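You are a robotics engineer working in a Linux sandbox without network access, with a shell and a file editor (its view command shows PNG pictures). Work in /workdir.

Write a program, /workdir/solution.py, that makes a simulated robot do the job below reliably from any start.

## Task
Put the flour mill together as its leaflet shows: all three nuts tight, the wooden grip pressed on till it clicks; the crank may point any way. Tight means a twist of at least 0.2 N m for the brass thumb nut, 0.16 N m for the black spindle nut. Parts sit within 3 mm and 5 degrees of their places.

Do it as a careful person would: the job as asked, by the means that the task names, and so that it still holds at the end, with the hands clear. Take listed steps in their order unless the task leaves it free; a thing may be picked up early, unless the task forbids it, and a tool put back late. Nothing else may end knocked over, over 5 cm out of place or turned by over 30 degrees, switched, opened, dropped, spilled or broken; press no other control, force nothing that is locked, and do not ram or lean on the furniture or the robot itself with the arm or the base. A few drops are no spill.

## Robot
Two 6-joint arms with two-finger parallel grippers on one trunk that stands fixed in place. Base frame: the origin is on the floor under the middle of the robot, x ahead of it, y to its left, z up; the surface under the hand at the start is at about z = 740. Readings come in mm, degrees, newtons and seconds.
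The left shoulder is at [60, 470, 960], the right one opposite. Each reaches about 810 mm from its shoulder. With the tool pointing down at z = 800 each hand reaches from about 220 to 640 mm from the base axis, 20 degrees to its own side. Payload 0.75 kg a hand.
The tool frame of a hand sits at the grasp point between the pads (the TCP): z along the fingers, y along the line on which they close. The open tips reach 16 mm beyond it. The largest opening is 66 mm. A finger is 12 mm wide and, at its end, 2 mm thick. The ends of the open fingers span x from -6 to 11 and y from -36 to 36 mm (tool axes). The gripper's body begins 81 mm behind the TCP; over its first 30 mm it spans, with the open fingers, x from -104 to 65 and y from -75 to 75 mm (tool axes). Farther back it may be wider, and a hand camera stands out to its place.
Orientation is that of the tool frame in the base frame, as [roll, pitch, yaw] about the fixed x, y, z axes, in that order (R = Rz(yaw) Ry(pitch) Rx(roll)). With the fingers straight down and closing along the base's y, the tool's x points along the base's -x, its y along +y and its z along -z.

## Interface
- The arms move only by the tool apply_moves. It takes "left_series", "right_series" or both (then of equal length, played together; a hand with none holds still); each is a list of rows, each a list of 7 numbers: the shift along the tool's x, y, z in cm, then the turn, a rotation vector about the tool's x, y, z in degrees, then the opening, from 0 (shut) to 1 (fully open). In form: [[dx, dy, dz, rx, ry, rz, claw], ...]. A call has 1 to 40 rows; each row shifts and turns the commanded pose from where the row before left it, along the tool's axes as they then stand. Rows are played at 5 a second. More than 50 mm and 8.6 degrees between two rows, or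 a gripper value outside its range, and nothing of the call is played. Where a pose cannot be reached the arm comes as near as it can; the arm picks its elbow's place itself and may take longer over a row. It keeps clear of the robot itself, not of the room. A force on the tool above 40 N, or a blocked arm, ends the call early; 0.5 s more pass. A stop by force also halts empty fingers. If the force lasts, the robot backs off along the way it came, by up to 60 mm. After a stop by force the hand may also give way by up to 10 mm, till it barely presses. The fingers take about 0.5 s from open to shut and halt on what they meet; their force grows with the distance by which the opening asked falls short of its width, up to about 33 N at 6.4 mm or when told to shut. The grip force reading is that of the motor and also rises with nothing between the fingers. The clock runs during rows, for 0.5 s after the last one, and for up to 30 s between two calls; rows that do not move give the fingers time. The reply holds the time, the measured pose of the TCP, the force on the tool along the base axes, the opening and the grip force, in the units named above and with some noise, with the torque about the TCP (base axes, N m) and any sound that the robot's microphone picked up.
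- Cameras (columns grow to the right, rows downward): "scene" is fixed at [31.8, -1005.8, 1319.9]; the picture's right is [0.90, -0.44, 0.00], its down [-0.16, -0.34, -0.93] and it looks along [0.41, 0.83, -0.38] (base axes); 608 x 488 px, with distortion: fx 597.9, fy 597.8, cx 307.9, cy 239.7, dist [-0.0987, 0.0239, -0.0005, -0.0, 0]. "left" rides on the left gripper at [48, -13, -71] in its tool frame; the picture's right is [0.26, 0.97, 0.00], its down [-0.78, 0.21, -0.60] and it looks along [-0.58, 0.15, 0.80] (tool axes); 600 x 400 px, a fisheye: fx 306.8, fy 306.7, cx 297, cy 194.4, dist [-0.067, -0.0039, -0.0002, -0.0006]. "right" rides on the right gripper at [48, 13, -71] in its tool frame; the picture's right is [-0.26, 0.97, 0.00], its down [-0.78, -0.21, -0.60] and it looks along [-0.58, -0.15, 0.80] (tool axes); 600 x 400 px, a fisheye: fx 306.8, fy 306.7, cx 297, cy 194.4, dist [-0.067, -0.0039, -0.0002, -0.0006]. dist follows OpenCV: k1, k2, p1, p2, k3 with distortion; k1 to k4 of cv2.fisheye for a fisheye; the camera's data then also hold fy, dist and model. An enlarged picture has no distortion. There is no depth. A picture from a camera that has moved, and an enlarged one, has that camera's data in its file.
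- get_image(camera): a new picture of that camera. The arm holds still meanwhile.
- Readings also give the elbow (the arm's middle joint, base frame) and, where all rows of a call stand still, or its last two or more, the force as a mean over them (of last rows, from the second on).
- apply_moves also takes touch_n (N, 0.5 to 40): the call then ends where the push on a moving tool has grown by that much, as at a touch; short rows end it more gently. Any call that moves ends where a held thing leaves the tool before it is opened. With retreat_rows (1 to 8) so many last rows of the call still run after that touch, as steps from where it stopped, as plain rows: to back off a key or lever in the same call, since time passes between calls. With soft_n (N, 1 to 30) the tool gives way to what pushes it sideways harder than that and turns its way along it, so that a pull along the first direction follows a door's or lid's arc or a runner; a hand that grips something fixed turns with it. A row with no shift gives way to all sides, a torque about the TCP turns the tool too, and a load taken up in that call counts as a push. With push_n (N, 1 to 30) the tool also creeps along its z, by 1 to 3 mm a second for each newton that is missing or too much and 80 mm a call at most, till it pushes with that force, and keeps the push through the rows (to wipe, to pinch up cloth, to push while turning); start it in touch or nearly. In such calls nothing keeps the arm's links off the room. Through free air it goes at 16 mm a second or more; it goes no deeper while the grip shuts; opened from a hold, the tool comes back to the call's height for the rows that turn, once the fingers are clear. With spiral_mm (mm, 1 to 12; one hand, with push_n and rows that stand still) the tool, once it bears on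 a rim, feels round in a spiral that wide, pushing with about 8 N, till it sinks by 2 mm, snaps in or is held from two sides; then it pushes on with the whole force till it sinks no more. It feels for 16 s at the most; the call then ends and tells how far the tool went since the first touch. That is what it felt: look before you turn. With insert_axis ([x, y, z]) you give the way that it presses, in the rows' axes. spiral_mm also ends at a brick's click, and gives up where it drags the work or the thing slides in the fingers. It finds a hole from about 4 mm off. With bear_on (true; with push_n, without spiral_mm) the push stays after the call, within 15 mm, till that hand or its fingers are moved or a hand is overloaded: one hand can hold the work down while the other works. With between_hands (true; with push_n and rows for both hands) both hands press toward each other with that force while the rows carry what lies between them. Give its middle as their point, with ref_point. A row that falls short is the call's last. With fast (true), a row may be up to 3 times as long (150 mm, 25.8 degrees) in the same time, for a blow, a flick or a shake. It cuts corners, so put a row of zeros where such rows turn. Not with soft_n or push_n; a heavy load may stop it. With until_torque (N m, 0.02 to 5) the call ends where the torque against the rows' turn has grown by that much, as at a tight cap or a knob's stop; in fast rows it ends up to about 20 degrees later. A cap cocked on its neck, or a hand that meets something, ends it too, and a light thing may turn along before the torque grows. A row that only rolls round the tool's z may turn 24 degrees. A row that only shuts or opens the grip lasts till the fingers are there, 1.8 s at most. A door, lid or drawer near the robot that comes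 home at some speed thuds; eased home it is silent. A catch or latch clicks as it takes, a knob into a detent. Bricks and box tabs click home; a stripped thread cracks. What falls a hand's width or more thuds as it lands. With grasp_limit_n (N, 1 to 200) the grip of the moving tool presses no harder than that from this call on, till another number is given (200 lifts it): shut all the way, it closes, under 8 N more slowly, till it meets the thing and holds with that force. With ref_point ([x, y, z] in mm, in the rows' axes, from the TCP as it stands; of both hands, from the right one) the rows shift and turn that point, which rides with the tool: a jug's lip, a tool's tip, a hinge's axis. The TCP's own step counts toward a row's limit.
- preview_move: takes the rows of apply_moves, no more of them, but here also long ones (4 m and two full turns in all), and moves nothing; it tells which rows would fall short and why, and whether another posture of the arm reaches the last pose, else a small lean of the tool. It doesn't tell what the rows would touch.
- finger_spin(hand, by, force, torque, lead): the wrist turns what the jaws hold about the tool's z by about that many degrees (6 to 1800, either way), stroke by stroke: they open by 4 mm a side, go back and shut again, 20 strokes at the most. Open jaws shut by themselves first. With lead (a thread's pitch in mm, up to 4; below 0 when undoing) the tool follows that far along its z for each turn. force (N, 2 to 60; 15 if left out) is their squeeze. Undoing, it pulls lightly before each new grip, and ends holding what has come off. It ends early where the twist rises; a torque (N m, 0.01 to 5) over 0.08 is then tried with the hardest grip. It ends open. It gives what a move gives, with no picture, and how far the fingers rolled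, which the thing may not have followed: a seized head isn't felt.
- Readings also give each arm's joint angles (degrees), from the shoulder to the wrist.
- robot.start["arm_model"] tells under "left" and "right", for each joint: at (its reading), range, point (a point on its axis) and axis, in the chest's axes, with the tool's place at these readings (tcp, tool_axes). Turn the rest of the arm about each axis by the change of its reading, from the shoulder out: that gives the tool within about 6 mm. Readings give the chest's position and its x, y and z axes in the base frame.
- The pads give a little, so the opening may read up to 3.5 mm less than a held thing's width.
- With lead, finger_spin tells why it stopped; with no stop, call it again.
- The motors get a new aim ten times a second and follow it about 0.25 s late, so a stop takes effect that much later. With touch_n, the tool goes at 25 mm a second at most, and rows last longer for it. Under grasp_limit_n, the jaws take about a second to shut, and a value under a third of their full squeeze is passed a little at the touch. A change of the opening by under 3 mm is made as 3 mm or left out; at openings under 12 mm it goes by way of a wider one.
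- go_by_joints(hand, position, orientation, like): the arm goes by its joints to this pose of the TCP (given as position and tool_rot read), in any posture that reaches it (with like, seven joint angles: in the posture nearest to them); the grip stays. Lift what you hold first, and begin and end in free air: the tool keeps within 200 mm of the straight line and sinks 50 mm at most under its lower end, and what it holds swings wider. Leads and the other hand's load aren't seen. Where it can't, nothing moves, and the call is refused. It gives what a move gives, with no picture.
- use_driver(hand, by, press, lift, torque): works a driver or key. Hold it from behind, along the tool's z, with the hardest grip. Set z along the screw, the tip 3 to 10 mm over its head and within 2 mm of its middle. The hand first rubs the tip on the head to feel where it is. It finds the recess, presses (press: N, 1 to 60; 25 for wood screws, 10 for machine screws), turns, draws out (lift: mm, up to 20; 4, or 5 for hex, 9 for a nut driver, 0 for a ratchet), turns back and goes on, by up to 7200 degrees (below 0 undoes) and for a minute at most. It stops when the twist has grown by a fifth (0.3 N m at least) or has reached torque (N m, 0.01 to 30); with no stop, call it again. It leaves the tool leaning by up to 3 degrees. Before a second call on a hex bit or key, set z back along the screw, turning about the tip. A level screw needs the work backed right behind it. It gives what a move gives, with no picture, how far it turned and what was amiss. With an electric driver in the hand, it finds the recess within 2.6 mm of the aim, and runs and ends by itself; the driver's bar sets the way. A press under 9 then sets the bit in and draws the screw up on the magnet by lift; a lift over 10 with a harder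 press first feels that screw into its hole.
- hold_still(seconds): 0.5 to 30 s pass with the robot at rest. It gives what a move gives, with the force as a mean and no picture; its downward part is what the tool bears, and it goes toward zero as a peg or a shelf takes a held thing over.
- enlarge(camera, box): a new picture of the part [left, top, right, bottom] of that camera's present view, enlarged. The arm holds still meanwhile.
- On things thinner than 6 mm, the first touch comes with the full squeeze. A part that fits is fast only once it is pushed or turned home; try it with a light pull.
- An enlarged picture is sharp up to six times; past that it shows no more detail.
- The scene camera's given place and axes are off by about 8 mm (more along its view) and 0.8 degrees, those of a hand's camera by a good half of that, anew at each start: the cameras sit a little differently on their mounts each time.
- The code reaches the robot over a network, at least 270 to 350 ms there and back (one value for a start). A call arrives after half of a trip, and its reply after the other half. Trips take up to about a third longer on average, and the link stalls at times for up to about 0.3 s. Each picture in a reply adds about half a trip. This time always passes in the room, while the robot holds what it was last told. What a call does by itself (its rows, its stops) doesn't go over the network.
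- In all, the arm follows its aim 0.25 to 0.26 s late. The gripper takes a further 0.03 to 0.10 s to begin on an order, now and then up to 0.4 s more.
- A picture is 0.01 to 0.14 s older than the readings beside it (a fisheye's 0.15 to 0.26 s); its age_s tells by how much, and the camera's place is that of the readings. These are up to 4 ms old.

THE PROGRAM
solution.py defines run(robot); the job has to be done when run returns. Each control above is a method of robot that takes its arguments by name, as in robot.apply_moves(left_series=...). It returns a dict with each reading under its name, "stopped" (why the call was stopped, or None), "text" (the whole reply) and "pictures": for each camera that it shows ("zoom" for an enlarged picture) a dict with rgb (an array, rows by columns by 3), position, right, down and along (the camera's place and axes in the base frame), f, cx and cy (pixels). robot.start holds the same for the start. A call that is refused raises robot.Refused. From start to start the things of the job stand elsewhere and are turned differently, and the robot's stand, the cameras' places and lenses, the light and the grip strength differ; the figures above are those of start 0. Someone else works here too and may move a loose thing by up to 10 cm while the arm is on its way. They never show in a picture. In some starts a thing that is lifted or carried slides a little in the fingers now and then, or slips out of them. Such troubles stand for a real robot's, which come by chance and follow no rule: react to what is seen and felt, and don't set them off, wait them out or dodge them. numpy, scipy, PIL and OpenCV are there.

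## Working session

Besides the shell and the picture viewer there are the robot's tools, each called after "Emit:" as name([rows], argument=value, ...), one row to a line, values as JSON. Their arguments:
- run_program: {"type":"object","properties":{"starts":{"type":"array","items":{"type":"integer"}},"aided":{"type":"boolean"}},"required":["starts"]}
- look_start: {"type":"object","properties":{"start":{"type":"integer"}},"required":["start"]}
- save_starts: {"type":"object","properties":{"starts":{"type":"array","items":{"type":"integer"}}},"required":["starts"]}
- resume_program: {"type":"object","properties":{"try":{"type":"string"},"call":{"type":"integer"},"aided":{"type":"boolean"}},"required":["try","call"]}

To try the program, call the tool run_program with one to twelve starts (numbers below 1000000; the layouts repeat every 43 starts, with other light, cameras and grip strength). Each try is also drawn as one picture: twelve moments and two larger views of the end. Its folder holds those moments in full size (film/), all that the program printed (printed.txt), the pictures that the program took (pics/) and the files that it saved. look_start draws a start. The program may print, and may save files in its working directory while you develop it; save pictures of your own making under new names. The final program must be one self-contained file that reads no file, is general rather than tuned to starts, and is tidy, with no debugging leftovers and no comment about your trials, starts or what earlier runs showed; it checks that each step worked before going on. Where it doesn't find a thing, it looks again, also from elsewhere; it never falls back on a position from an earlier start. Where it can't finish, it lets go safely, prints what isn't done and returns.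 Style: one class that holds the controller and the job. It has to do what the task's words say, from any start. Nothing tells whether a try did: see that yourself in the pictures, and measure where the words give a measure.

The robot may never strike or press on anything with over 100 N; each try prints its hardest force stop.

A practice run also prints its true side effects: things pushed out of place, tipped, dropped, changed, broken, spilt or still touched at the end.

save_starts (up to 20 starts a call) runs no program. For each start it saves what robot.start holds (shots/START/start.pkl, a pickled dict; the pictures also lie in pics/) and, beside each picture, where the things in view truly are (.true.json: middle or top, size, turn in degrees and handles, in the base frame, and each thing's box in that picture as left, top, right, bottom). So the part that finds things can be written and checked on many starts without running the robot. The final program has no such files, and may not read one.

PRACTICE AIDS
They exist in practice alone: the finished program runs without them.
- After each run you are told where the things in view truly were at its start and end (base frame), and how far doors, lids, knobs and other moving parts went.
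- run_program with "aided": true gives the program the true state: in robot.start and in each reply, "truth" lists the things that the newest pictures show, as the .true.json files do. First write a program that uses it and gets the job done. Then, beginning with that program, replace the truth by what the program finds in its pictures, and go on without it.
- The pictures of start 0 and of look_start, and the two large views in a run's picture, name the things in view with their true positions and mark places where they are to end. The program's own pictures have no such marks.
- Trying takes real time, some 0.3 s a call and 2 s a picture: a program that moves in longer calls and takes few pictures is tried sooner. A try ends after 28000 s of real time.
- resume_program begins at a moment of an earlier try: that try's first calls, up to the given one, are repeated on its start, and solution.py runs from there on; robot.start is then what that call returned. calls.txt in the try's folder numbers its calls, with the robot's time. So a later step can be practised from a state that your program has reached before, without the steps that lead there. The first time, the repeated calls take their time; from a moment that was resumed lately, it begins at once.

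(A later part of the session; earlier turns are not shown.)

```bash
cd /workdir && cat src/c_pictures.py src/d_arms.py
```

```text
# ---------------------------------------------------------------- pictures

BLURS = (1.5, 2, 3, 4, 6, 8, 12)
SCATTER = np.vstack([np.zeros(6), np.random.default_rng(0).normal(size=(4000, 6))])


def camera_pose(picture):
    pose = np.eye(4)
    pose[:3, :3] = Rotation.from_matrix(np.c_[picture["right"], picture["down"], picture["along"]]).as_matrix()
    pose[:3, 3] = picture["position"]
    return pose


def make_view(picture, camera):
    return Record(camera=camera, rgb=np.asarray(picture["rgb"], np.float32), blurred={}, grains={},
                  f=np.array([picture["f"], picture.get("fy", picture["f"])], np.float32),
                  centre=np.array([picture["cx"], picture["cy"]], np.float32),
                  model=picture.get("model"), dist=np.array(picture.get("dist", ()), np.float32))


def project(view, points):
    """Pixels of points given in the camera's frame."""
    x, y, z = points[..., 0], points[..., 1], points[..., 2]
    if view.model == "fisheye":
        off = np.hypot(x, y) + 1e-6
        angle = np.arctan2(off, z)
        scale = angle / off * (1 + angle ** 2 * np.polyval(view.dist[::-1], angle ** 2))
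    else:
        scale = 1 / np.maximum(z, 1e-2)
        if view.model:
            square = np.minimum((x * x + y * y) * scale * scale, 1)
            scale = scale * (1 + square * (view.dist[0] + square * view.dist[1]))
    return points[..., :2] * scale[..., None] * view.f + view.centre


def inside(view, pixels, border):
    height, width = view.rgb.shape[:2]
    u, v = pixels[..., 0], pixels[..., 1]
    within = (u > border) & (v > border) & (u < width - 1 - border) & (v < height - 1 - border)
    if view.model == "fisheye":
        within &= np.hypot(u - view.centre[0], v - view.centre[1]) < 0.95 * view.f[0]
    return within


def read(image, pixels):
    pixels = pixels.astype(np.float32).reshape(len(pixels), -1, 2)
    return cv2.remap(image, pixels, None, cv2.INTER_LINEAR, borderMode=cv2.BORDER_REPLICATE)


def normals(view, pose, points, tangents):
    pixels = project(view, carry(pose, points))
    along = project(view, carry(pose, points + 0.5 * tangents)) - pixels
    step = norm(along, axis=-1)
    return pixels, along[..., ::-1] * [1, -1] / (step[..., None] + 1e-9), step


def visible(view, model, pose, others, spacing=4.0):
    """Edge samples in plain sight; others are (shape, pose, margin), all poses in the camera's frame."""
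    points, tangents = outline(model, inv(pose)[:3, 3])
    pixels, _, step = normals(view, pose, points, tangents)
    step = np.where(inside(view, pixels, 4) & (carry(pose, points)[:, 2] > 5), np.minimum(step, spacing), 0)
    keep = np.diff(np.floor(np.cumsum(step) / spacing), prepend=0) > 0
    points, tangents = points[keep], tangents[keep]
    for other, place, margin in [(model, pose, -0.3), *others]:
        into = inv(place)
        keep = ~hidden(other, carry(into @ pose, points), into[:3, 3], margin)
        points, tangents = points[keep], tangents[keep]
    return points, tangents


def blurred(view, blur):
    if blur not in view.blurred:
        view.blurred[blur] = cv2.GaussianBlur(view.rgb, (0, 0), blur)
    return view.blurred[blur]


def grain(view, blur):
    """Edge directions as (cos, sin) of the double angle, near unit length on any clear edge."""
    if blur not in view.grains:
        image = np.log(blurred(view, blur) + 25)
        dx, dy = (cv2.Sobel(image, -1, *order, scale=blur / 8) for order in ((1, 0), (0, 1)))
        xx, yy, xy = (dx * dx).sum(-1), (dy * dy).sum(-1), (dx * dy).sum(-1)
        view.grains[blur] = np.dstack([xx - yy, 2 * xy]) / (xx + yy + 0.035 ** 2)[..., None]
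    return view.grains[blur]


def agreement(view, poses, points, tangents, blur):
    """For each of many poses, how well the picture's edges run along the samples (1 at best)."""
    field, scores = grain(view, blur), []
    points, ahead = points.astype(np.float32), (points + tangents).astype(np.float32)
    for first in range(0, len(poses), 1000):
        batch = np.asarray(poses[first:first + 1000], np.float32)
        turn, shift = batch[:, :3, :3].transpose(0, 2, 1), batch[:, None, :3, 3]
        pixels = project(view, points @ turn + shift)
        along = project(view, ahead @ turn + shift) - pixels
        seen = read(field, pixels)
        u, v = along[..., 0], along[..., 1]
        score = (seen[..., 0] * (v * v - u * u) - 2 * seen[..., 1] * u * v) / (u * u + v * v + 1e-9)
        scores.append((score * inside(view, pixels, 1)).mean(1))
    return np.concatenate(scores)


def nearest_edges(view, pixels, normal, reach):
    """Offsets along the normals to the likeliest edge within reach, and how clear each is (0 to 1)."""
    blur = max(1, round(reach / 5))
    across = np.arange(-reach - blur, reach + blur + 0.01, blur / 2)
    grid = (pixels[:, None, None] + across[:, None, None] * normal[:, None, None]
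            + np.arange(-3, 4, 1.5)[:, None] * (normal[:, ::-1] * [1, -1])[:, None, None])
    profile = read(blurred(view, blur), grid).reshape(len(pixels), len(across), -1, 3).mean(2)
    slope = norm(profile[:, 2:] - profile[:, :-2], axis=-1)
    clear = slope / (slope + 1.5 + 0.02 * profile[:, 1:-1].mean(-1))
    peak = (slope[:, 1:-1] >= slope[:, :-2]) & (slope[:, 1:-1] > slope[:, 2:])
    worth = peak * clear[:, 1:-1] ** 2 * np.exp(-0.5 * (across[2:-2] / reach * 1.2) ** 2)
    row, best = np.arange(len(pixels)), worth.argmax(1) + 1
    before, top, after = slope[row, best - 1], slope[row, best], slope[row, best + 1]
    between = (0.5 * (before - after) / (before - 2 * top + after - 1e-9)).clip(-1, 1)
    return across[best + 1] + between * blur / 2, np.where(worth.max(1) > 0, clear[row, best], 0)


def slopes(view, pose, points, tangents):
    """The samples' pixels and normals, and how far a nudge of the pose moves each along its normal."""
    pixels, normal, _ = normals(view, pose, points, tangents)
    spots = carry(pose, points)
    pull = np.array([((project(view, spots + 0.1 * axis) - pixels) * normal).sum(-1) for axis in np.eye(3)]).T / 0.1
    return pixels, normal, np.c_[pull, np.radians(np.cross(spots - pose[:3, 3], pull))]


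def peaks(scores, places, count, apart):
    """Indices of the best scores whose places lie some way apart."""
    order, found = np.argsort(-scores)[:3000], []
    while len(order) and len(found) < count:
        found.append(order[0])
        order = order[norm(places[order] - places[order[0]], axis=1) > apart]
    return found


def align(view, model, pose, others, covariance):
    """Fits a shape to the picture's edges, round a pose in the camera's frame whose nudge has this covariance.

    The nudge is basis @ unknowns, where the unknowns had unit variance and now have the covariance given back.
    """
    points, tangents = visible(view, model, pose, others)
    if len(points) < 12:
        return None
    basis = np.linalg.cholesky(covariance + np.diag([0.03] * 3 + [0.01] * 3) ** 2)
    effects = slopes(view, pose, points, tangents)[2] @ basis
    powers, axes = np.linalg.eigh(effects.T @ effects / len(points))
    basis, spans = basis @ axes, np.sqrt(np.maximum(powers, 1e-9))
    few = slice(None, None, len(points) // 100 + 1)
    blurs = [blur for blur in BLURS if np.prod(2 * np.floor(3 * spans / blur + 0.3) + 1) > 2000]
    blurs = BLURS[:len(blurs) + 1][::-1]
    pool = SCATTER * np.minimum(1.3, 3 * spans / blurs[0])
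    for blur in (blurs[0], *blurs):
        scores = agreement(view, nudges(pose, pool @ basis.T), points[few], tangents[few], blur) - 0.006 * (pool ** 2).sum(1)
        seeds = pool[peaks(scores, pool * spans, 12, 1.5 * blur)]
        pool = (seeds[:, None] + SCATTER[:120] * np.minimum(0.7, 0.6 * blur / spans)).reshape(-1, 6)
    fits = [refine(view, model, pose, others, basis, seed, 8) for seed in seeds[:3]]
    best = max(fits, key=merit)
    return max([best] + [refine(view, model, pose, others, basis, best.unknowns, reach) for reach in (8, 24)], key=merit)


def merit(fit):
    return fit.score - 0.006 * fit.unknowns @ fit.unknowns


def refine(view, model, pose, others, basis, unknowns, reach):
    scale = view.f[0] / norm(pose[:3, 3])
    finest, noise = max(2.0, 0.55 * scale), np.hypot(0.5, 0.12 * scale)
    for number, reach in enumerate(np.geomspace(max(reach, 1.5 * finest), finest, 5)):
        placed = nudge(pose, basis @ unknowns)
        if number in (0, 3):
            points, tangents = visible(view, model, placed, others)
        if len(points) < 12:
            return Record(score=0.0, count=0, unknowns=unknowns, basis=basis, covariance=np.eye(6), pose=placed)
        pixels, normal, rows = slopes(view, placed, points, tangents)
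        offsets, clear = nearest_edges(view, pixels, normal, reach)
        rows, change = rows @ basis, np.zeros(6)
        for width in np.array([0.7, 0.5, 0.4, 0.4]) * reach:
            weights = (clear / noise / (1 + ((offsets - rows @ change) / width) ** 2)) ** 2 / max(1, len(points) / 80)
            information = np.eye(6) + rows.T @ (weights[:, None] * rows)
            change = np.linalg.solve(information, rows.T @ (weights * offsets) - unknowns)
        unknowns = unknowns + change
    placed = nudge(pose, basis @ unknowns)
    score = agreement(view, [placed], points, tangents, 1.5 if scale < 4 else 2)[0]
    return Record(score=score, count=len(points), unknowns=unknowns, basis=basis, covariance=inv(information), pose=placed)


def sweep(view, model, rest, period, camera, allowed, others):
    """Likely poses of a shape anywhere in an enlarged picture that allowed(spots) permits, the best first.

    The shape lies as the pose rest has it, but for a level shift and a turn that repeats every period degrees.
    """
    eye, into, level = camera[:3, 3], inv(camera), rest[2, 3]
    height, width = view.rgb.shape[:2]

    def ground(pixels):
        rays = np.c_[(pixels - view.centre) / view.f, np.ones(len(pixels))] @ camera[:3, :3].T
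        return eye + rays * ((level - eye[2]) / np.minimum(rays[:, 2], -0.05))[:, None]

    def polished(pose):
        points, tangents = visible(view, model, into @ pose, others, 7)
        share = len(points) / max(len(visible(view, model, into @ pose, [], 7)[0]), 1)
        if len(points) < 8:
            return 0, pose
        for size in (blur, blur / 2):
            batch = nudges(pose, SCATTER[:150] * [size / scale, size / scale, 2, 0.5, 0.5, 50 * size / radius * bool(period)])
            score = agreement(view, into @ batch, points, tangents, max(size / 2, 1.5))
            pose = batch[score.argmax()]
        return score.max() * share ** 0.3, pose

    middle = ground(np.array([[width / 2, height / 2]]))[0]
    scale = view.f[0] / norm(middle - eye)
    radius = scale * norm(carry(rest, skeleton(model))[:, :2], axis=1).max()
    blur = min(BLURS[1:], key=lambda size: abs(np.log(size * 13 / radius)))
    spots = ground(np.mgrid[0:width:1.3 * blur, 0:height:1.3 * blur].reshape(2, -1).T)
    spots = spots[allowed(spots)]
    poses, scores = [np.zeros((0, 4, 4))], [[]]
    for turn in np.arange(0, period or 1, np.degrees(1.5 * blur / radius)) if len(spots) else ():
        points, tangents = visible(view, model, into @ flat(*middle[:2], 0, bearing(middle - eye) + turn) @ rest, [])
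        few = slice(None, None, len(points) // 70 + 1)
        batch = nudges(rest, np.c_[spots[:, :2], 0 * spots, bearing((spots - eye).T) + turn])
        score = agreement(view, into @ batch, points[few], tangents[few], blur)
        best = np.argsort(-score)[:600 if period < 90 else 100]
        poses.append(batch[best])
        scores.append(score[best])
    poses = np.concatenate(poses)
    places = np.c_[poses[:, :2, 3], poses[:, :2, 1] * (30 if period > 90 else 0)]
    found = [polished(pose) for pose in poses[peaks(np.concatenate(scores), places, 30, 8)]]
    return [pose for score, pose in sorted(found, key=lambda pair: -pair[0]) if score > 0.25]
# ---------------------------------------------------------------- the arms' kinematics

MOTORS = [0, 1, 3, 4, 5, 6]
SAG = np.array([0, -1.05, -0.45, 0, 0, 0])          # aim less angle of a joint in the middle of its play
PLAY = np.array([0.1, 0.72, 0.3, 0.12, 0.15, 0.15])  # friction holds a joint this far to either side
REACH = 594                                          # from the shoulder to the wrist
WRIST = 200                                          # from the wrist to the TCP
FLAWS = np.array([1, 1, 1, 2.5, 2.5, 2.5, 4, 4, 3, 1, 2, 10, 10] + [0.6] * 3 + [0.12] * 3)
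DRIFT = slice(13, 19)


def reading(reply, hand):
    pose = frame(reply[hand + "_position"])
    pose[:3, :3] = Rotation.from_euler("xyz", reply[hand + "_tool_rot"], degrees=True).as_matrix()
    return pose


def make_arm(start, hand):
    model, chest, tool = start["arm_model"][hand], frame(start["chest position"]), np.eye(4)
    chest[:3, :3] = np.transpose(start["chest axes"])
    tool[:3, :3], tool[:3, 3] = Rotation.from_matrix(np.transpose(model["tool_axes"])).as_matrix(), model["tcp"]
    axes = np.array(model["axis"])[MOTORS] @ chest[:3, :3].T
    pivots, rest = carry(chest, np.array(model["point"])[MOTORS]), np.array(model["at"])[MOTORS]
    return Record(rest=rest, pivots=pivots, axes=axes / norm(axes, axis=1)[:, None], tool=chest @ tool,
                  shoulder=pivots[1], mount=inv(reading(start, hand)) @ camera_pose(start["pictures"][hand]),
                  joints=rest, read=reading(start, hand), slack=np.zeros(6), strain=np.zeros(6),
                  flaws=np.zeros(len(FLAWS)), opening=66.0, width=66.0, held=None)


def forward(arm, joints):
    """The tool's pose as the motors read it, and how each of the arm's flaws nudges it.

    The flaws are the joints' offsets (so the first six columns are the Jacobian), a shift of the arm's foot,
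    the give of four joints under weight, and a drift that stands for the rest.
    """
    pose, pivots, axes = np.eye(4), [], []
    for pivot, axis, angle in zip(arm.pivots, arm.axes, joints - arm.rest):
        pivots.append(carry(pose, pivot))
        axes.append(pose[:3, :3] @ axis)
        turn = frame(turn=axis * angle)
        turn[:3, 3] = pivot - turn[:3, :3] @ pivot
        pose = pose @ turn
    pose, pivots, axes = pose @ arm.tool, np.array(pivots), np.array(axes)
    jacobian = np.vstack([np.radians(np.cross(axes, pose[:3, 3] - pivots)).T, axes.T])
    loads = np.cross(axes, carry(pose, -0.6 * WRIST * Z) - pivots)[:, 2] / 1000
    return pose, np.c_[jacobian, np.eye(6, 3), (jacobian * loads)[:, 1:5], np.eye(6)]


def inverse(arm, goal, joints, flaws):
    for _ in range(20):
        pose, effects = forward(arm, joints)
        step = np.linalg.lstsq(effects[:, :6], gap(goal, nudge(pose, effects @ flaws)), rcond=1e-3)[0]
        joints = joints + step * min(1, 15 / (abs(step).max() + 1e-9))
        if abs(step).max() < 0.005:
            break
    return joints


def overreach(arm, pose):
    """How far the wrist lies beyond the arm's reach, measured level."""
    offset = carry(pose, -WRIST * Z) - arm.shoulder
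    return norm(offset[:2]) - np.sqrt(max(REACH ** 2 - offset[2] ** 2, 0))


def wrist_state(arm, pose):
    """By how many degrees the tool has to tip down to keep clear of a straight wrist, and the wrist's roll."""
    offset = carry(pose, -WRIST * Z) - arm.shoulder
    upper, fore, span = norm(arm.pivots[2] - arm.shoulder), norm(arm.pivots[4] - arm.pivots[2]), norm(offset)
    dip = np.arccos(min((span ** 2 + fore ** 2 - upper ** 2) / (2 * span * fore), 1)) - np.arcsin(offset[2] / span)
    forearm = (flat(0, 0, 0, bearing(offset)) @ frame(turn=(0, np.degrees(dip), 0)))[:3, :3]
    _, aside, up = pose[:3, 2] @ forearm
    hinge = np.cross(forearm[:, 0], pose[:3, 2]) @ pose[:3, :3]
    return np.degrees(0.24 - 3 * aside ** 2 + up), bearing((hinge[1], hinge[0]))


def outward(arm, pose):
    return bearing(pose[:3, 3] - arm.shoulder)


def facing(pose):
    """The yaw of a tool pose, as pointing takes it."""
    return bearing(pose[:3, 1]) - 90


def viewpoint(arm, target, yaw, tilt, away):
    """The tool pose from which the hand's camera looks straight at a target that far away."""
    pose = pointing((0, 0, 0), yaw, tilt)
    pose[:3, 3] = target - carry(pose @ arm.mount, away * Z)
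    return pose


def blend(arm, start, goal, share, position):
    """A tool pose at a position, turned part of the way from start to goal; the wrist rolls the way that it can."""
    yaws = [outward(arm, pose) + wrap(facing(pose) - outward(arm, pose)) for pose in (start, goal)]
    first, last = (flat(0, 0, 0, -yaw) @ pose for pose, yaw in zip((start, goal), yaws))
    pose = flat(0, 0, 0, yaws[0] + share * (yaws[1] - yaws[0])) @ frame(turn=share * gap(last, first)[3:]) @ first
    pose[:3, 3] = position
    return pose


def other(hand):
    return HANDS[hand == "left"]
```

```bash
cd /workdir && cat src/e_core.py src/f_1_plan.py
```

```text
class Setback(Exception):
    """A step did not work out."""


class MillAssembler:
    """Keeps a Kalman filter over arms, cameras and parts, and puts the mill together by it."""

    def __init__(self, robot):
        self.robot, self.reply = robot, robot.start
        self.items, self.covariance, self.places = {}, np.zeros((0, 0)), {}
        self.seated, self.done, self.clicked = set(), [], False
        self.arms = {hand: make_arm(robot.start, hand) for hand in HANDS}
        self.lenses = {camera: make_view(picture, camera + " camera") for camera, picture in robot.start["pictures"].items()}
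        self.enter("scene camera", None, camera_pose(robot.start["pictures"]["scene"]), [8] * 3 + [0.7] * 3)
        for hand, arm in self.arms.items():
            self.enter(hand, None, None, FLAWS)
            self.enter(hand + " camera", hand, arm.mount, [4.5] * 3 + [0.4] * 3)
            self.enter(hand + " fingers", hand, np.eye(4), [0.2] * 3 + [0.1] * 3)
        self.note(robot.start)

    # ------------------------------------------------------------ what is where

    def enter(self, name, parent, pose, spread):
        """Starts afresh what is known of an item: its pose on its parent and the deviations of that."""
        if name in self.items:
            slots = self.items[name].slots
        else:
            slots = len(self.covariance) + np.arange(len(spread))
            self.covariance = np.pad(self.covariance, (0, len(spread)))
        self.items[name] = Record(parent=parent, pose=pose, slots=slots, lost=False)
        self.covariance[slots] = self.covariance[:, slots] = 0
        self.loosen(name, spread)

    def loosen(self, name, spread):
        slots = self.items[name].slots
        self.covariance[slots, slots] += np.square(spread)

    def locate(self, name):
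        """An item's pose in the base frame, and the twist that each unknown of the filter gives it."""
        item, twist = self.items[name], np.zeros((6, len(self.covariance)))
        if name in HANDS:
            arm = self.arms[name]
            pose = nudge(arm.read, arm.effects @ arm.flaws)
            twist[:, item.slots] = lever(np.eye(3), pose[:3, 3]) @ arm.effects
            return pose, twist
        parent, twist = self.locate(item.parent) if item.parent else (np.eye(4), twist)
        pose = parent @ item.pose
        twist[:, item.slots] += lever(parent[:3, :3], pose[:3, 3])
        return pose, twist

    def pose(self, name):
        return self.locate(name)[0]

    def lose(self, name):
        """Notes that a part is no longer where it was last seen."""
        self.enter(name, None, self.pose(name), [0] * 6)
        self.items[name].lost = True
        self.seated.discard(name)

    def known(self, name):
        return name is None or name in self.items and not self.items[name].lost and self.known(self.items[name].parent)

    def parts(self):
        return [name for name in PARTS if self.known(name)]

    def model(self, name):
        if name in PARTS:
            return SHAPES[PARTS[name].kind]
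        return fingers(round(self.arms[self.items[name].parent].width, 1))

    # ------------------------------------------------------------ seeing

    def shoot(self, camera, points=None, least=150):
        """A new picture, enlarged round these points of the base frame if any are given."""
        if points is None:
            picture = self.robot.get_image(camera=camera)["pictures"][camera]
        else:
            whole = self.lenses[camera]
            size = np.array(whole.rgb.shape[1::-1])
            pixels = project(whole, carry(inv(self.pose(camera + " camera")), points)).clip(0, size)
            half = np.clip((np.ptp(pixels, axis=0).max() + 30) / 2, least / 2, 160)
            middle = ((pixels.min(0) + pixels.max(0)) / 2).clip(half, size - half)
            box = [int(edge) for edge in (*(middle - half), *(middle + half))]
            picture = self.robot.enlarge(camera=camera, box=box)["pictures"]["zoom"]
        if camera in HANDS:
            self.track(camera, camera_pose(picture) @ inv(self.arms[camera].mount))
        return make_view(picture, camera + " camera")

    def screens(self, view, but):
        """All that may hide something in a view, as (shape, pose in the camera's frame, margin)."""
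        into = inv(self.pose(view.camera))
        things = [(self.model(name), into @ self.pose(name), -0.3) for name in self.parts() if name != but]
        for hand in HANDS:
            if view.camera != hand + " camera":
                things.append((gripper(round(self.arms[hand].width)), into @ self.pose(hand), 1.0))
            elif but != hand + " fingers":
                things.append((self.model(hand + " fingers"), into @ self.pose(hand), 1.0))
        return things

    def fit(self, view, name, jolt=0):
        """Fits an item to a picture as far as the filter, and a jolt, allow; also tells how its unknowns nudge the item."""
        (camera, camera_twist), (pose, twist) = self.locate(view.camera), self.locate(name)
        effects = inv(lever(camera[:3, :3], pose[:3, 3])) @ (twist - camera_twist)
        own = effects[:, self.items[name].slots] * jolt
        return align(view, self.model(name), inv(camera) @ pose, self.screens(view, name),
                     effects @ self.covariance @ effects.T + own @ own.T), effects

    def match(self, view, name, jolt=None):
        """Fits an item to a picture and, if its edges are there, learns from it; tells whether they were.

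        A jolt is how far the item may have moved since it was last seen; it counts only if it fits much better.
        """
        (fit, effects), least = self.fit(view, name), PARTS[name].least if name in PARTS else 0.5
        if not fit or name == "body" and fit.count < 60:
            return False
        if jolt is not None and merit(fit) < 0.75:
            wide = self.fit(view, name, jolt)[0]
            if wide.score >= least and merit(wide) > merit(fit) + 0.06 and wide.count > (400 if name == "body" else 70):
                self.loosen(name, jolt)
                fit = wide
        if fit.score >= least:
            gain = self.covariance @ effects.T @ inv(fit.basis).T
            self.covariance -= gain @ (np.eye(6) - fit.covariance) @ gain.T
            change = gain @ fit.unknowns
            for key, item in self.items.items():
                if key in HANDS:
                    self.arms[key].flaws += change[item.slots]
                else:
                    item.pose = nudge(item.pose, change[item.slots])
        return fit.score >= least

    def jolt(self, name):
        """How far a part may move unseen: a little in the fingers, more on the table, not at all on the mill."""
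        parent, turn = self.items[name].parent, 8 * bool(PARTS[name].period)
        return [7, 1, 7, 4, 12, 4] if parent in HANDS else None if parent else [8, 8, 0.5, 0, 0, turn]

    def look(self, camera, name, framed=(), also=(), spots=()):
        """Takes a picture, enlarged round what shows of a part, of the framed ones and round some points.

        Matches all these parts and the ones given also; tells whether the first, which alone may have moved, was seen.
        """
        lens, into = self.lenses[camera], inv(self.pose(camera + " camera"))
        points = [carry(self.pose(key), visible(lens, self.model(key), into @ self.pose(key), self.screens(lens, key), 2)[0])
                  for key in (name, *framed)]
        if not sum(map(len, points)):
            return False
        view = self.shoot(camera, np.vstack([*points, *spots]), 100)
        seen = self.match(view, name, None if self.items[name].parent == other(camera) else self.jolt(name))
        for key in (*framed, *also):
            self.match(view, key)
        return seen

    # ------------------------------------------------------------ moving

    def track(self, hand, read):
        arm, drift = self.arms[hand], self.items[hand].slots[DRIFT]
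        moved = gap(read, arm.read)
        kept = np.exp(-norm(moved[:3]) / 150 - norm(moved[3:]) / 40 - 0.005)
        arm.flaws[DRIFT] *= kept
        self.covariance[drift] *= kept
        self.covariance[:, drift] *= kept
        self.covariance[drift, drift] += (1 - kept ** 2) * FLAWS[DRIFT] ** 2
        arm.read, arm.joints = read, inverse(arm, read, arm.joints, 0 * FLAWS)
        arm.effects = forward(arm, arm.joints)[1]

    def note(self, reply):
        self.reply = reply
        self.clicked |= any(sound in str(reply.get("heard")) for sound in ("snap", "click"))
        for hand, arm in self.arms.items():
            arm.joints, arm.width = np.array(reply[hand + "_joint angles"])[MOTORS], reply[hand + "_width"]
            self.track(hand, reading(reply, hand))

    def play(self, paths, rest=1, contact=False, **options):
        """Leads each hand through its poses, a row each, with the play of the joints taken up beforehand.

        In contact, what an arm falls short by is kept as its strain; the next move in free air lets that go.
        """
        series, plans = {}, {}
        for hand, poses in paths.items():
            arm = self.arms[hand]
            joints, slack, rows = arm.joints, arm.slack, []
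            aim = joints + slack + arm.strain
            for number, pose in enumerate(poses, 1):
                ahead = inverse(arm, pose, joints, arm.flaws)
                joints, slack = ahead, np.clip(slack + 5 * (ahead - joints), -PLAY, PLAY)
                former, aim = aim, joints + slack + arm.strain * (1 if contact else 1 - number / len(poses))
                rows.append(gap(inv(forward(arm, former + SAG)[0]) @ forward(arm, aim + SAG)[0], np.eye(4)))
            series[hand], plans[hand] = np.array(rows), (arm.joints, aim, slack)
        pieces = np.ceil(np.max([np.maximum(norm(rows[:, :3], axis=1) / 48, norm(rows[:, 3:], axis=1) / 8.4)
                                 for rows in series.values()], 0)).astype(int).clip(1)
        series = {hand: np.vstack([np.repeat(rows / pieces[:, None], pieces, 0), np.zeros((rest, 6))]) / [10, 10, 10, 1, 1, 1]
                  for hand, rows in series.items()}
        for first in range(0, pieces.sum() + rest, 40):
            self.note(self.robot.apply_moves(**options, **{
                hand + "_series": [[*row, self.arms[hand].opening / 66] for row in rows[first:first + 40].tolist()]
                for hand, rows in series.items()}))
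            upset = self.reply["stopped"] or "out of reach" in self.reply["text"]
            if upset:
                break
        for hand, (before, aim, slack) in plans.items():
            arm = self.arms[hand]
            lag = 0 * aim if upset else aim - arm.joints
            sliding = (abs(slack) == PLAY) & (abs(arm.joints - before) > 0.3) & (not upset)
            arm.slack = np.where(sliding, slack, lag.clip(-PLAY, PLAY))
            arm.strain = (lag - arm.slack) * contact
        return not upset

    def route(self, hand, waypoints, pace):
        """Poses a row apart through the waypoints, easing in and out and kept within reach."""
        arm, corners = self.arms[hand], [self.pose(hand), *waypoints]
        marks = [0]
        for start, goal in zip(corners, waypoints):
            turn = 10 * norm(gap(blend(arm, start, goal, 0.1, 0), start)[3:])
            marks.append(marks[-1] + max(norm(gap(goal, start)[:3]) / pace, turn / 6.5, 1e-6))
        share, poses = np.linspace(0, 1, int(1.25 * marks[-1]) + 3)[1:], []
        for mark in marks[-1] * (share - np.sin(2 * np.pi * share) / (4 * np.pi) * min(1, 5 / (marks[-1] + 3))):
            leg = min(np.searchsorted(marks, mark), len(waypoints)) - 1
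            start, goal, part = corners[leg], corners[leg + 1], (mark - marks[leg]) / (marks[leg + 1] - marks[leg])
            pose = blend(arm, start, goal, part, (start + part * (goal - start))[:3, 3])
            for _ in range(3):
                sideways = flat(0, 0, 0, outward(arm, pose))[:3, 1]
                pose = nudge(pose, np.r_[0, 0, 0, 0.8 * sideways * max(wrist_state(arm, pose)[0] - 3, 0)])
            inward = (arm.shoulder - carry(pose, -WRIST * Z)) * [1, 1, 0]
            pose[:3, 3] += inward / norm(inward) * max(overreach(arm, pose) - 4, 0)
            poses.append(pose)
        return poses

    def move(self, goals, pace=30.0, **options):
        paths = {hand: self.route(hand, waypoints, pace) for hand, waypoints in goals.items()}
        count = max(map(len, paths.values()))
        return self.play({hand: [poses[int(np.ceil((k + 1) * len(poses) / count)) - 1] for k in range(count)]
                          for hand, poses in paths.items()}, **options)

    def squeeze(self, **openings):
        """Sets the opening of one hand or both, in mm."""
        for hand, opening in openings.items():
            self.arms[hand].opening = float(np.clip(opening, 0, 66))
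        self.note(self.robot.apply_moves(**{hand + "_series": [[0] * 6 + [self.arms[hand].opening / 66]] * 2 for hand in openings}))

    # ------------------------------------------------------------ planning

    def bones(self, name):
        return carry(self.pose(name), BONES[PARTS[name].kind])

    def obstacles(self, near, but=()):
        """The parts round a point, as their points in the base frame and their solids."""
        names = [name for name in self.parts() if name not in but and self.items[name].parent not in HANDS
                 and norm(self.bones(name)[:, :2] - near[:2], axis=1).min() < 200]
        return Record(points=np.vstack([np.zeros((1, 3)), *map(self.bones, names)]),
                      solids=[(self.model(name), inv(self.pose(name))) for name in names])

    def choose(self, hand, options, width, obstacles, floor):
        """The cheapest of (cost, tool poses, tag) once reach and clearance are counted in, as (cost, tag)."""
        arm, model, best = self.arms[hand], gripper(round(width)), (np.inf, None)
        corners = np.vstack([solid.corners for solid in model.solids])

        def awkward(pose):
            swing, (straight, roll) = abs(wrap(facing(pose) - outward(arm, pose))), wrist_state(arm, pose)
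            return (swing * (0.03 + 0.001 * (180 - lean(pose))) + 5 * max(abs(roll) - 150, swing - 160, 0)
                    + max(overreach(arm, pose) + 15, 0) ** 2 / 25 + max(straight + 5, 0) ** 2 / 3)

        def cramped(pose):
            spots = carry(pose, corners)
            room = min(distance(model, carry(inv(pose), obstacles.points)).min(), spots[8:16, 2].min() - floor + 6,
                       spots[32:, 2].min() - floor - 5,
                       *(distance(solid, carry(into, spots), True).min() for solid, into in obstacles.solids))
            return 0.15 * max(12 - room, 0) ** 2 + 30 * max(2.5 - room, 0)

        for cost, poses, tag in sorted(((cost + max(map(awkward, poses)), poses, tag) for cost, poses, tag in options),
                                       key=lambda option: option[0]):
            if cost >= best[0]:
                break
            worst = 0
            for pose in poses:
                worst = max(worst, cramped(pose))
                if cost + worst >= best[0]:
                    break
            else:
                best = cost + worst, tag
        return best

    def seat(self, name, yaw, out=0.0):
        """Where a part belongs, turned by yaw, or that far out along its way."""
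        part = PARTS[name]
        return self.pose(part.on) @ flat(*(part.seat + out * part.way), yaw)

    def plan_place(self, name, hand, grasp):
        """The best yaw of the seat for this grasp, and how far above the seat the fingers have to let go."""
        part = PARTS[name]
        options = [(0.4 * drop, [self.seat(name, yaw, out) @ grasp for out in (drop, drop + 20, drop + 45, part.gates[0] + 8)
                                 if out <= part.gates[0] + 8], (yaw, drop))
                   for yaw in np.arange(0, 360, part.keyed or 10) for drop in range(0, part.drop + 1, 4)]
        return self.choose(hand, options, part.width + 6, self.obstacles(self.pose("body")[:3, 3], [name]), self.pose("body")[2, 3])

    def plan_pick(self, name):
        """The hand, and the tool's pose in the part's frame, that suit both the picking and the placing best."""
        part, pose, plans = PARTS[name], self.pose(name), []
        obstacles = self.obstacles(pose[:3, 3], [name])
        for hand in HANDS:
            for tilt in part.tilts:
                for yaw in part.yaws:
                    rise = (16 - PAD[2]) * np.cos(np.radians(tilt)) + 6 * np.sin(np.radians(tilt))
                    grasp = pointing(part.spot + rise * Z, yaw, tilt) @ frame(-PAD)
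                    turns = [flat(0, 0, 0, turn) @ grasp for turn in np.arange(0, 360, 10 if part.width > 50 else part.period or 10)]
                    cost, turned_grasp = self.choose(hand, [(0.35 * tilt, [pose @ turn], turn) for turn in turns],
                                                     min(part.width + 20, 66), obstacles, self.bones(name)[:, 2].min())
                    plans.append((cost, hand, turned_grasp))
        best = (np.inf, None, None)
        for cost, hand, grasp in sorted(plans, key=lambda plan: plan[0]):
            if cost < best[0]:
                best = min(best, (cost + self.plan_place(name, hand, grasp)[0], hand, grasp), key=lambda plan: plan[0])
        return best

    def flight(self, hand, goal):
        """Waypoints that take a hand and its load to a goal, over all that stands on the way."""
        arm, start = self.arms[hand], self.pose(hand)
        load = carry(self.items[arm.held].pose, BONES[PARTS[arm.held].kind]) if arm.held else np.zeros((0, 3))
        load = np.vstack([load, [0, 0, 16]])
        hang = max(-(load @ pose[2, :3]).min() for pose in (start, goal))
        span = max(norm((load @ pose[:2, :3].T), axis=1).max() for pose in (start, goal))
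        share = np.linspace(0, 1, int(norm(gap(goal, start)[:2]) / 30) + 2)
        spots = start[:3, 3] + share[:, None] * (goal - start)[:3, 3]
        tops = np.vstack([self.bones(name) for name in self.parts() if name != arm.held] + [np.zeros(3)])
        aside = norm(tops[:, :2] - spots[:, None, :2], axis=2)
        needs = (tops[:, 2] - 1.2 * np.maximum(aside - max(span + 45, 110), 0)).max(1).clip(TABLE + 106) + hang + 20
        spots[:, 2] = np.maximum(spots[:, 2], needs)
        for k in range(1, len(spots) - 1):
            spots[k, 2] = max(spots[k, 2], min(spots[:k, 2].max(), spots[k:, 2].max()))
        return [blend(arm, start, goal, part, spot) for part, spot in zip(share, spots)] + [goal]

    def travel(self, hand, goal, also=None):
        """Takes a hand to a goal while the other may go to its own."""
        goals = {hand: goal} if also is None else {hand: goal, other(hand): also}
        if not self.move({hand: self.flight(hand, goal) for hand, goal in goals.items()}):
            self.check_hold(hand)
            if self.reply["stopped"]:
                raise Setback("the way was blocked")

    def post(self, hand):
        """Where an idle hand waits, with its camera on the mill."""
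        centre, arm = self.pose("body")[:3, 3], self.arms[hand]
        return viewpoint(arm, centre + 150 * Z, bearing(centre - arm.shoulder), 30, 310)
```

```bash
cd /workdir && cat src/f_2_find.py src/f_3_drag.py src/f_5_nuts.py
```

```text
    # ------------------------------------------------------------ finding the parts

    def station(self, hand, spot, away=400):
        """The tool pose from which a hand's camera overlooks a spot on the table."""
        arm = self.arms[hand]
        return viewpoint(arm, np.r_[spot, TABLE], bearing(spot - arm.shoulder[:2]), 0, away)

    def trial(self, view, kind, pose):
        """Fits a shape to a picture near a pose in the base frame, without learning from it."""
        (camera, twist), model, radius = self.locate(view.camera), SHAPES[kind], norm(BONES[kind][:, :2], axis=1).max()
        into, tilt = inv(camera), 0.5 + np.sqrt(np.diag(twist @ self.covariance @ twist.T)[3:5].max())
        axes, ray = np.kron(np.eye(2), into[:3, :3]), np.r_[carry(into, pose[:3, 3]), 0, 0, 0]
        spread = [1 + 0.03 * radius] * 3 + [tilt, tilt, max(3, 180 / radius)]
        fit = align(view, model, into @ pose, self.screens(view, None),
                    axes * np.square(spread) @ axes.T + np.outer(ray, ray) * (9 / norm(ray)) ** 2)
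        if not fit:
            return Record(kind=kind, pose=pose, score=0.0)
        showing = min(fit.count / max(len(visible(view, model, fit.pose, [])[0]), 1), 1)
        return Record(kind=kind, pose=camera @ fit.pose, score=merit(fit) * showing ** 0.3)

    def guesses(self, hand, pictures, names):
        """What may be one of the named parts in the first of some pictures; close-ups check it and join the pictures."""
        wide, camera, known, found = pictures[0], self.pose(hand + " camera"), self.things(), []

        def allowed(spots):
            free = norm(spots[:, :2] - self.arms[hand].shoulder[:2], axis=1) < 730
            for thing in known:
                free[free] = distance(SHAPES[thing.kind], carry(inv(thing.pose), spots[free] + 5 * Z)) > 0
            return free

        for kind, period in {PARTS[name].kind: PARTS[name].period for name in names}.items():
            poses = sweep(wide, SHAPES[kind], flat(0, 0, TABLE + 10 * (kind != "body")), period, camera, allowed, self.screens(wide, None))
            rough = [guess for guess in (self.trial(wide, kind, pose) for pose in poses[:8])
                     if guess.score > 0.35 and not any(overlap(guess, thing) for thing in known)]
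            scores, places = np.array([guess.score for guess in rough]), np.array([guess.pose[:2, 3] for guess in rough])
            for best in peaks(scores, places, 4, 12):
                points = carry(rough[best].pose, BONES[kind])
                views = [view for view in pictures[1:] if inside(view, project(view, carry(inv(camera), points)), 10).all()
                         and (view.f[0] > 4 * self.lenses[hand].f[0] or np.ptp(points, axis=0).max() > 90)]
                if not views:
                    views = [self.shoot(hand, points, 100)]
                    pictures += views
                found.append(self.trial(max(views, key=lambda view: view.f[0]), kind, rough[best].pose))
        return found

    def things(self):
        return [Record(kind=PARTS[name].kind, pose=self.pose(name)) for name in self.parts()]

    def missing(self, names):
        return [name for name in names if not self.known(name)]

    def adopt(self, guesses, names, least):
        """Shares the guesses out among the missing parts and enters those that score well enough."""
        names, known = self.missing(names), self.things()
        open_guesses = [guess for guess in guesses if guess.score > 0.4 and not any(overlap(guess, thing) for thing in known)]
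        for guess in best_choice(open_guesses, [PARTS[name].kind for name in names]):
            if guess.score >= least:
                name = next(name for name in self.missing(names) if PARTS[name].kind == guess.kind)
                pose = flat(*guess.pose[:2, 3], max(guess.pose[2, 3], TABLE), heading(guess.pose))
                self.enter(name, None, pose, [8, 8, 4, 0.05, 0.05, 5 * bool(PARTS[name].period)])
        return len(self.missing(names)) < len(names)

    def search(self, names, spots, away=400):
        """Overlooks spots on the table in turn until the named parts are found."""
        guesses = []
        for spot in np.array(spots, float):
            if not self.missing(names):
                return
            hand = HANDS[int(spot[1] < 0)]
            self.travel(hand, self.station(hand, spot, away), self.post(other(hand)) if self.known("body") else None)
            if self.known("body"):
                self.look(hand, "body")
            pictures = [self.shoot(hand, np.r_[spot, TABLE] + 0.44 * away * np.array([X, Y, -X, -Y]))]
            for _ in range(2):
                guesses += self.guesses(hand, pictures, self.missing(names))
                if not self.adopt(guesses, names, 0.8):
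                    break
        self.adopt(guesses, names, 0.56)

    def find(self, name):
        """Looks for a lost part round its last place, then for all loose parts all over the table."""
        last = self.items[name].pose[:2, 3] if name in self.items else np.array([550, 0])
        self.search([name], [last])
        self.search([name], last + [(0, 70), (0, -70), (-70, 0)], 340)
        if not self.known(name):
            self.survey()
        if not self.known(name):
            raise Setback(f"the {name} was not found")

    def survey(self):
        loose = [name for name in PARTS if name != "body" and name not in self.mounted()]
        for name in set(loose) & set(self.items):
            self.items[name].lost = True
        for spots, away in ROUNDS:
            self.search(loose, spots, away)

    def find_mill(self):
        """Finds the mill's body; its front is the side with the drawer's mouth, or the one that was so before."""
        former = self.pose("body") if "body" in self.items else None
        x, y = (550, 0) if former is None else former[:2, 3]
        for spots, away in [([(x, y + 40), (x, y - 40)], 400), *ROUNDS]:
            self.search(["body"], spots, away)
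        if not self.known("body"):
            raise Setback("the mill's body was not found")
        body, ahead, mouths = self.pose("body"), 0 if former is None else heading(former), []
        self.enter("body", None, flat(*body[:2, 3], TABLE, ahead + wrap(heading(body) - ahead, 180)), [20, 20, 1, 0.05, 0.05, 4])
        self.move({hand: self.flight(hand, self.station(hand, body[:2, 3])) for hand in HANDS})
        for hand in HANDS:
            view = self.shoot(hand, self.bones("body"))
            self.match(view, "body")
            mouths.append(agreement(view, [inv(self.pose(view.camera)) @ self.pose("body")], *outline(MOUTH, X), 2)[0])
        if former is None and max(mouths) < 0.3:
            self.items["body"].pose = self.pose("body") @ flat(0, 0, 0, 180)
        say("mouths", mouths)

    # ------------------------------------------------------------ bringing the mill within reach

    def fetch_mill(self, stand):
        """Slides the mill along the table by its side rods, to an x, y and heading."""
        for _ in range(9):
            body = self.pose("body")
            way, turn = stand[:2] - body[:2, 3], wrap(stand[2] - heading(body))
            if norm(way) < 15 and abs(turn) < 8:
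                return
            legs = np.ceil(max(norm(way) / 125, abs(turn) / 38))
            self.drag(flat(*(body[:2, 3] + way / [legs, 1]), body[2, 3], heading(body) + turn / legs))
        raise Setback("the mill could not be brought within reach")

    def rod_grasp(self, hand, goal):
        """The side rod nearer to a hand, and a grasp of it whose pads face the pull; both in the mill's frame."""
        body, arm = self.pose("body"), self.arms[hand]
        side = 1 if (body[1, 1] > 0) == (hand == "left") else -1
        rod, options = np.array([0, 64 * side, 80]), []
        for tilt in (30, 37, 44, 52):
            for swing in range(-60, 61, 10):
                grasp = pointing(rod, swing - 90 * side, tilt)
                options.append((0.2 * abs(swing) + 0.1 * tilt, [body @ grasp, goal @ grasp, blend(
                    arm, body @ grasp, goal @ grasp, 0.5, carry((body + goal) / 2, rod))], grasp))
        return rod, self.choose(hand, options, 30, self.obstacles(body[:3, 3], ["body"]), body[2, 3])[1]

    def drag(self, goal):
        rods, grasps = zip(*(self.rod_grasp(hand, goal) for hand in HANDS))

        def holding(body, back=0.0):
            return {hand: [body @ grasp @ frame((0, 0, -back))] for hand, grasp in zip(HANDS, grasps)}

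        self.move({hand: self.flight(hand, poses[0]) for hand, poses in holding(self.pose("body"), 70).items()})
        for hand in HANDS:
            if not self.look(hand, "body"):
                self.lose("body")
                raise Setback("the mill is not where it was")
        for arm in self.arms.values():
            arm.opening = 36
        self.move(holding(self.pose("body")), 15)
        self.squeeze(left=0, right=0)
        start = body = self.pose("body")
        spots = [carry(inv(self.pose(hand)) @ body, rod) for hand, rod in zip(HANDS, rods)]
        held = all(1 < arm.width < 9 for arm in self.arms.values())
        for share in (0.3, 0.65, 1, 1):
            if held and (norm(gap(goal, body)[:2]) > 7 or abs(gap(goal, body)[5]) > 5):
                held = self.move(holding(flat(0, 0, 3) @ nudge(start, share * gap(goal, start))), 10, contact=True)
                left, right = (carry(self.pose(hand), spot) for hand, spot in zip(HANDS, spots))
                body = flat(*(left + right)[:2] / 2, body[2, 3], bearing((left - right) * rods[0][1]) - 90)
        self.enter("body", None, body, [6, 6, 1, 0.1, 0.1, 4] if held else [15, 15, 1, 0.1, 0.1, 8])
        self.move({hand: [self.pose(hand)] for hand in HANDS})
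        self.squeeze(left=36, right=36)
        self.move({hand: [self.pose(hand) @ frame((0, 0, -70))] for hand in HANDS})
        self.squeeze(left=66, right=66)
        for hand in HANDS:
            self.look(hand, "body")

    # ------------------------------------------------------------ screwing and pressing

    def roll(self, hand, turn, rest=0, **options):
        """Rolls a hand about its own axis, clockwise from behind; tells whether it went all the way."""
        count, claw = int(abs(turn) / 23.9) + 1, self.arms[hand].opening / 66
        rows = [[0, 0, 0, 0, 0, float(turn) / count, claw]] * count + [[0] * 6 + [claw]] * rest
        self.note(self.robot.apply_moves(**{hand + "_series": rows}, **options))
        return not self.reply["stopped"]

    def straddle(self, name, hand, angle):
        """Opens the fingers, winds the wrist to an angle and centres it over a nut, as low as its seat allows."""
        part, arm = PARTS[name], self.arms[hand]
        self.squeeze(**{hand: part.width + 10})
        if not self.roll(hand, angle - arm.joints[5] * arm.axes[5] @ arm.tool[:3, 2]):
            raise Setback("the wrist was blocked")
        self.loosen(name, [0.1, 0.1, 1.5, 0, 0, 0])
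        if not self.look(hand, name, [], ["body", "bridge"]):
            self.lose(name)
            raise Setback(f"the {name} does not show on its rod")
        for _ in range(5):
            spot = carry(self.pose(part.on), [*self.items[name].pose[:2, 3], part.seat[2] + 21.5])
            goal = pointing(spot, facing(self.pose(hand)))
            off = gap(self.pose(hand), goal)
            if norm(off[:2]) < 1.2 and abs(off[2]) < 2.5:
                break
            self.move({hand: [goal]}, 12)
        say("   nut", self.items[name].pose[:3, 3].round(1), "off", off[:3].round(1))

    def wrench(self, name, hand):
        """Turns a snug nut on in small steps with the hardest grip; tells whether it is then tight."""
        self.straddle(name, hand, -20)
        self.squeeze(**{hand: 0})
        twists = []
        while len(twists) < 20 and (len(twists) < 4 or max(twists) > 0.12):
            self.roll(hand, 1.5, 3)
            twists.append(-self.arms[hand].read[:3, 2] @ self.reply[hand + "_wrist_torque"])
            if twists[-1] > 1.65 * PARTS[name].torque:
                break
        say("   twists", np.round(twists, 2))
        return max(twists) > 1.35 * PARTS[name].torque

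    def tighten(self, name):
        """Runs a nut down its thread stroke by stroke, with a light grip, and pulls it tight."""
        part, spot = PARTS[name], self.pose(name)[:3, 3]
        hand = min(HANDS, key=lambda hand: norm(spot - self.arms[hand].shoulder))
        self.arms[hand].opening = part.width + 10
        self.travel(hand, pointing(spot + 55 * Z, bearing(spot - self.arms[hand].shoulder)), self.post(other(hand)))
        for stroke in range(14):
            self.straddle(name, hand, -150)
            self.squeeze(**{hand: part.width - 3.5})
            if (not self.roll(hand, 300, until_torque=0.08) or stroke > 8) and self.wrench(name, hand):
                self.squeeze(**{hand: part.width + 10})
                break
        else:
            raise Setback(f"the {name} does not get tight")
        self.withdraw(hand)
        self.items[name].pose[2, 3] = part.seat[2]
        if self.inspect(name, part.thread) > 2.5:
            raise Setback(f"the {name} is not down on its seat")

    def press_home(self, name):
        """Presses on a part's top with the shut fingers, harder step by step, till it clicks."""
        height, plans = self.model(name).solids[0].outer[-1, 1], []
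        top = carry(self.pose(name), height * Z)
        for hand, arm in self.arms.items():
            poses = {tilt: pointing(top, bearing(top - arm.shoulder), tilt) @ frame(-TIP) for tilt in (0, 10, 20)}
            plans.append((*self.choose(hand, [(tilt, [pose], pose) for tilt, pose in poses.items()], 0,
                                       self.obstacles(top, [name]), TABLE), hand))
        _, touch, hand = min(plans, key=lambda plan: plan[0])

        def above(lift):
            return flat(*(carry(self.pose(name), height * Z) - top + lift * Z)) @ touch

        self.travel(hand, above(30), self.post(other(hand)))
        for camera in (hand, other(hand)):
            self.look(camera, name, [PARTS[name].on], ["body", "spindle nut"])
        self.squeeze(**{hand: 0})
        for _ in range(5):
            if norm(gap(self.pose(hand), above(5))[:2]) > 1 or self.pose(hand)[2, 3] > above(12)[2, 3]:
                self.move({hand: [above(5)]}, 8)
        for depth in range(2, 34, 2):
            if self.clicked or not self.move({hand: [above(-depth)]}, 4, rest=2, contact=True):
                break
            if self.reply[hand + "_wrist_force"][2] > 35 or self.pose(hand)[2, 3] < above(-14)[2, 3]:
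                break
        self.move({hand: [above(10)]}, 6)
        self.withdraw(hand)
        self.items[name].pose[2, 3] = PARTS[name].seat[2]
        if self.inspect(name, 5) > 2.5:
            self.lose(name)
            raise Setback(f"the {name} is not down on its pin")
        if not self.clicked:
            raise Setback(f"the {name} has not clicked")
```

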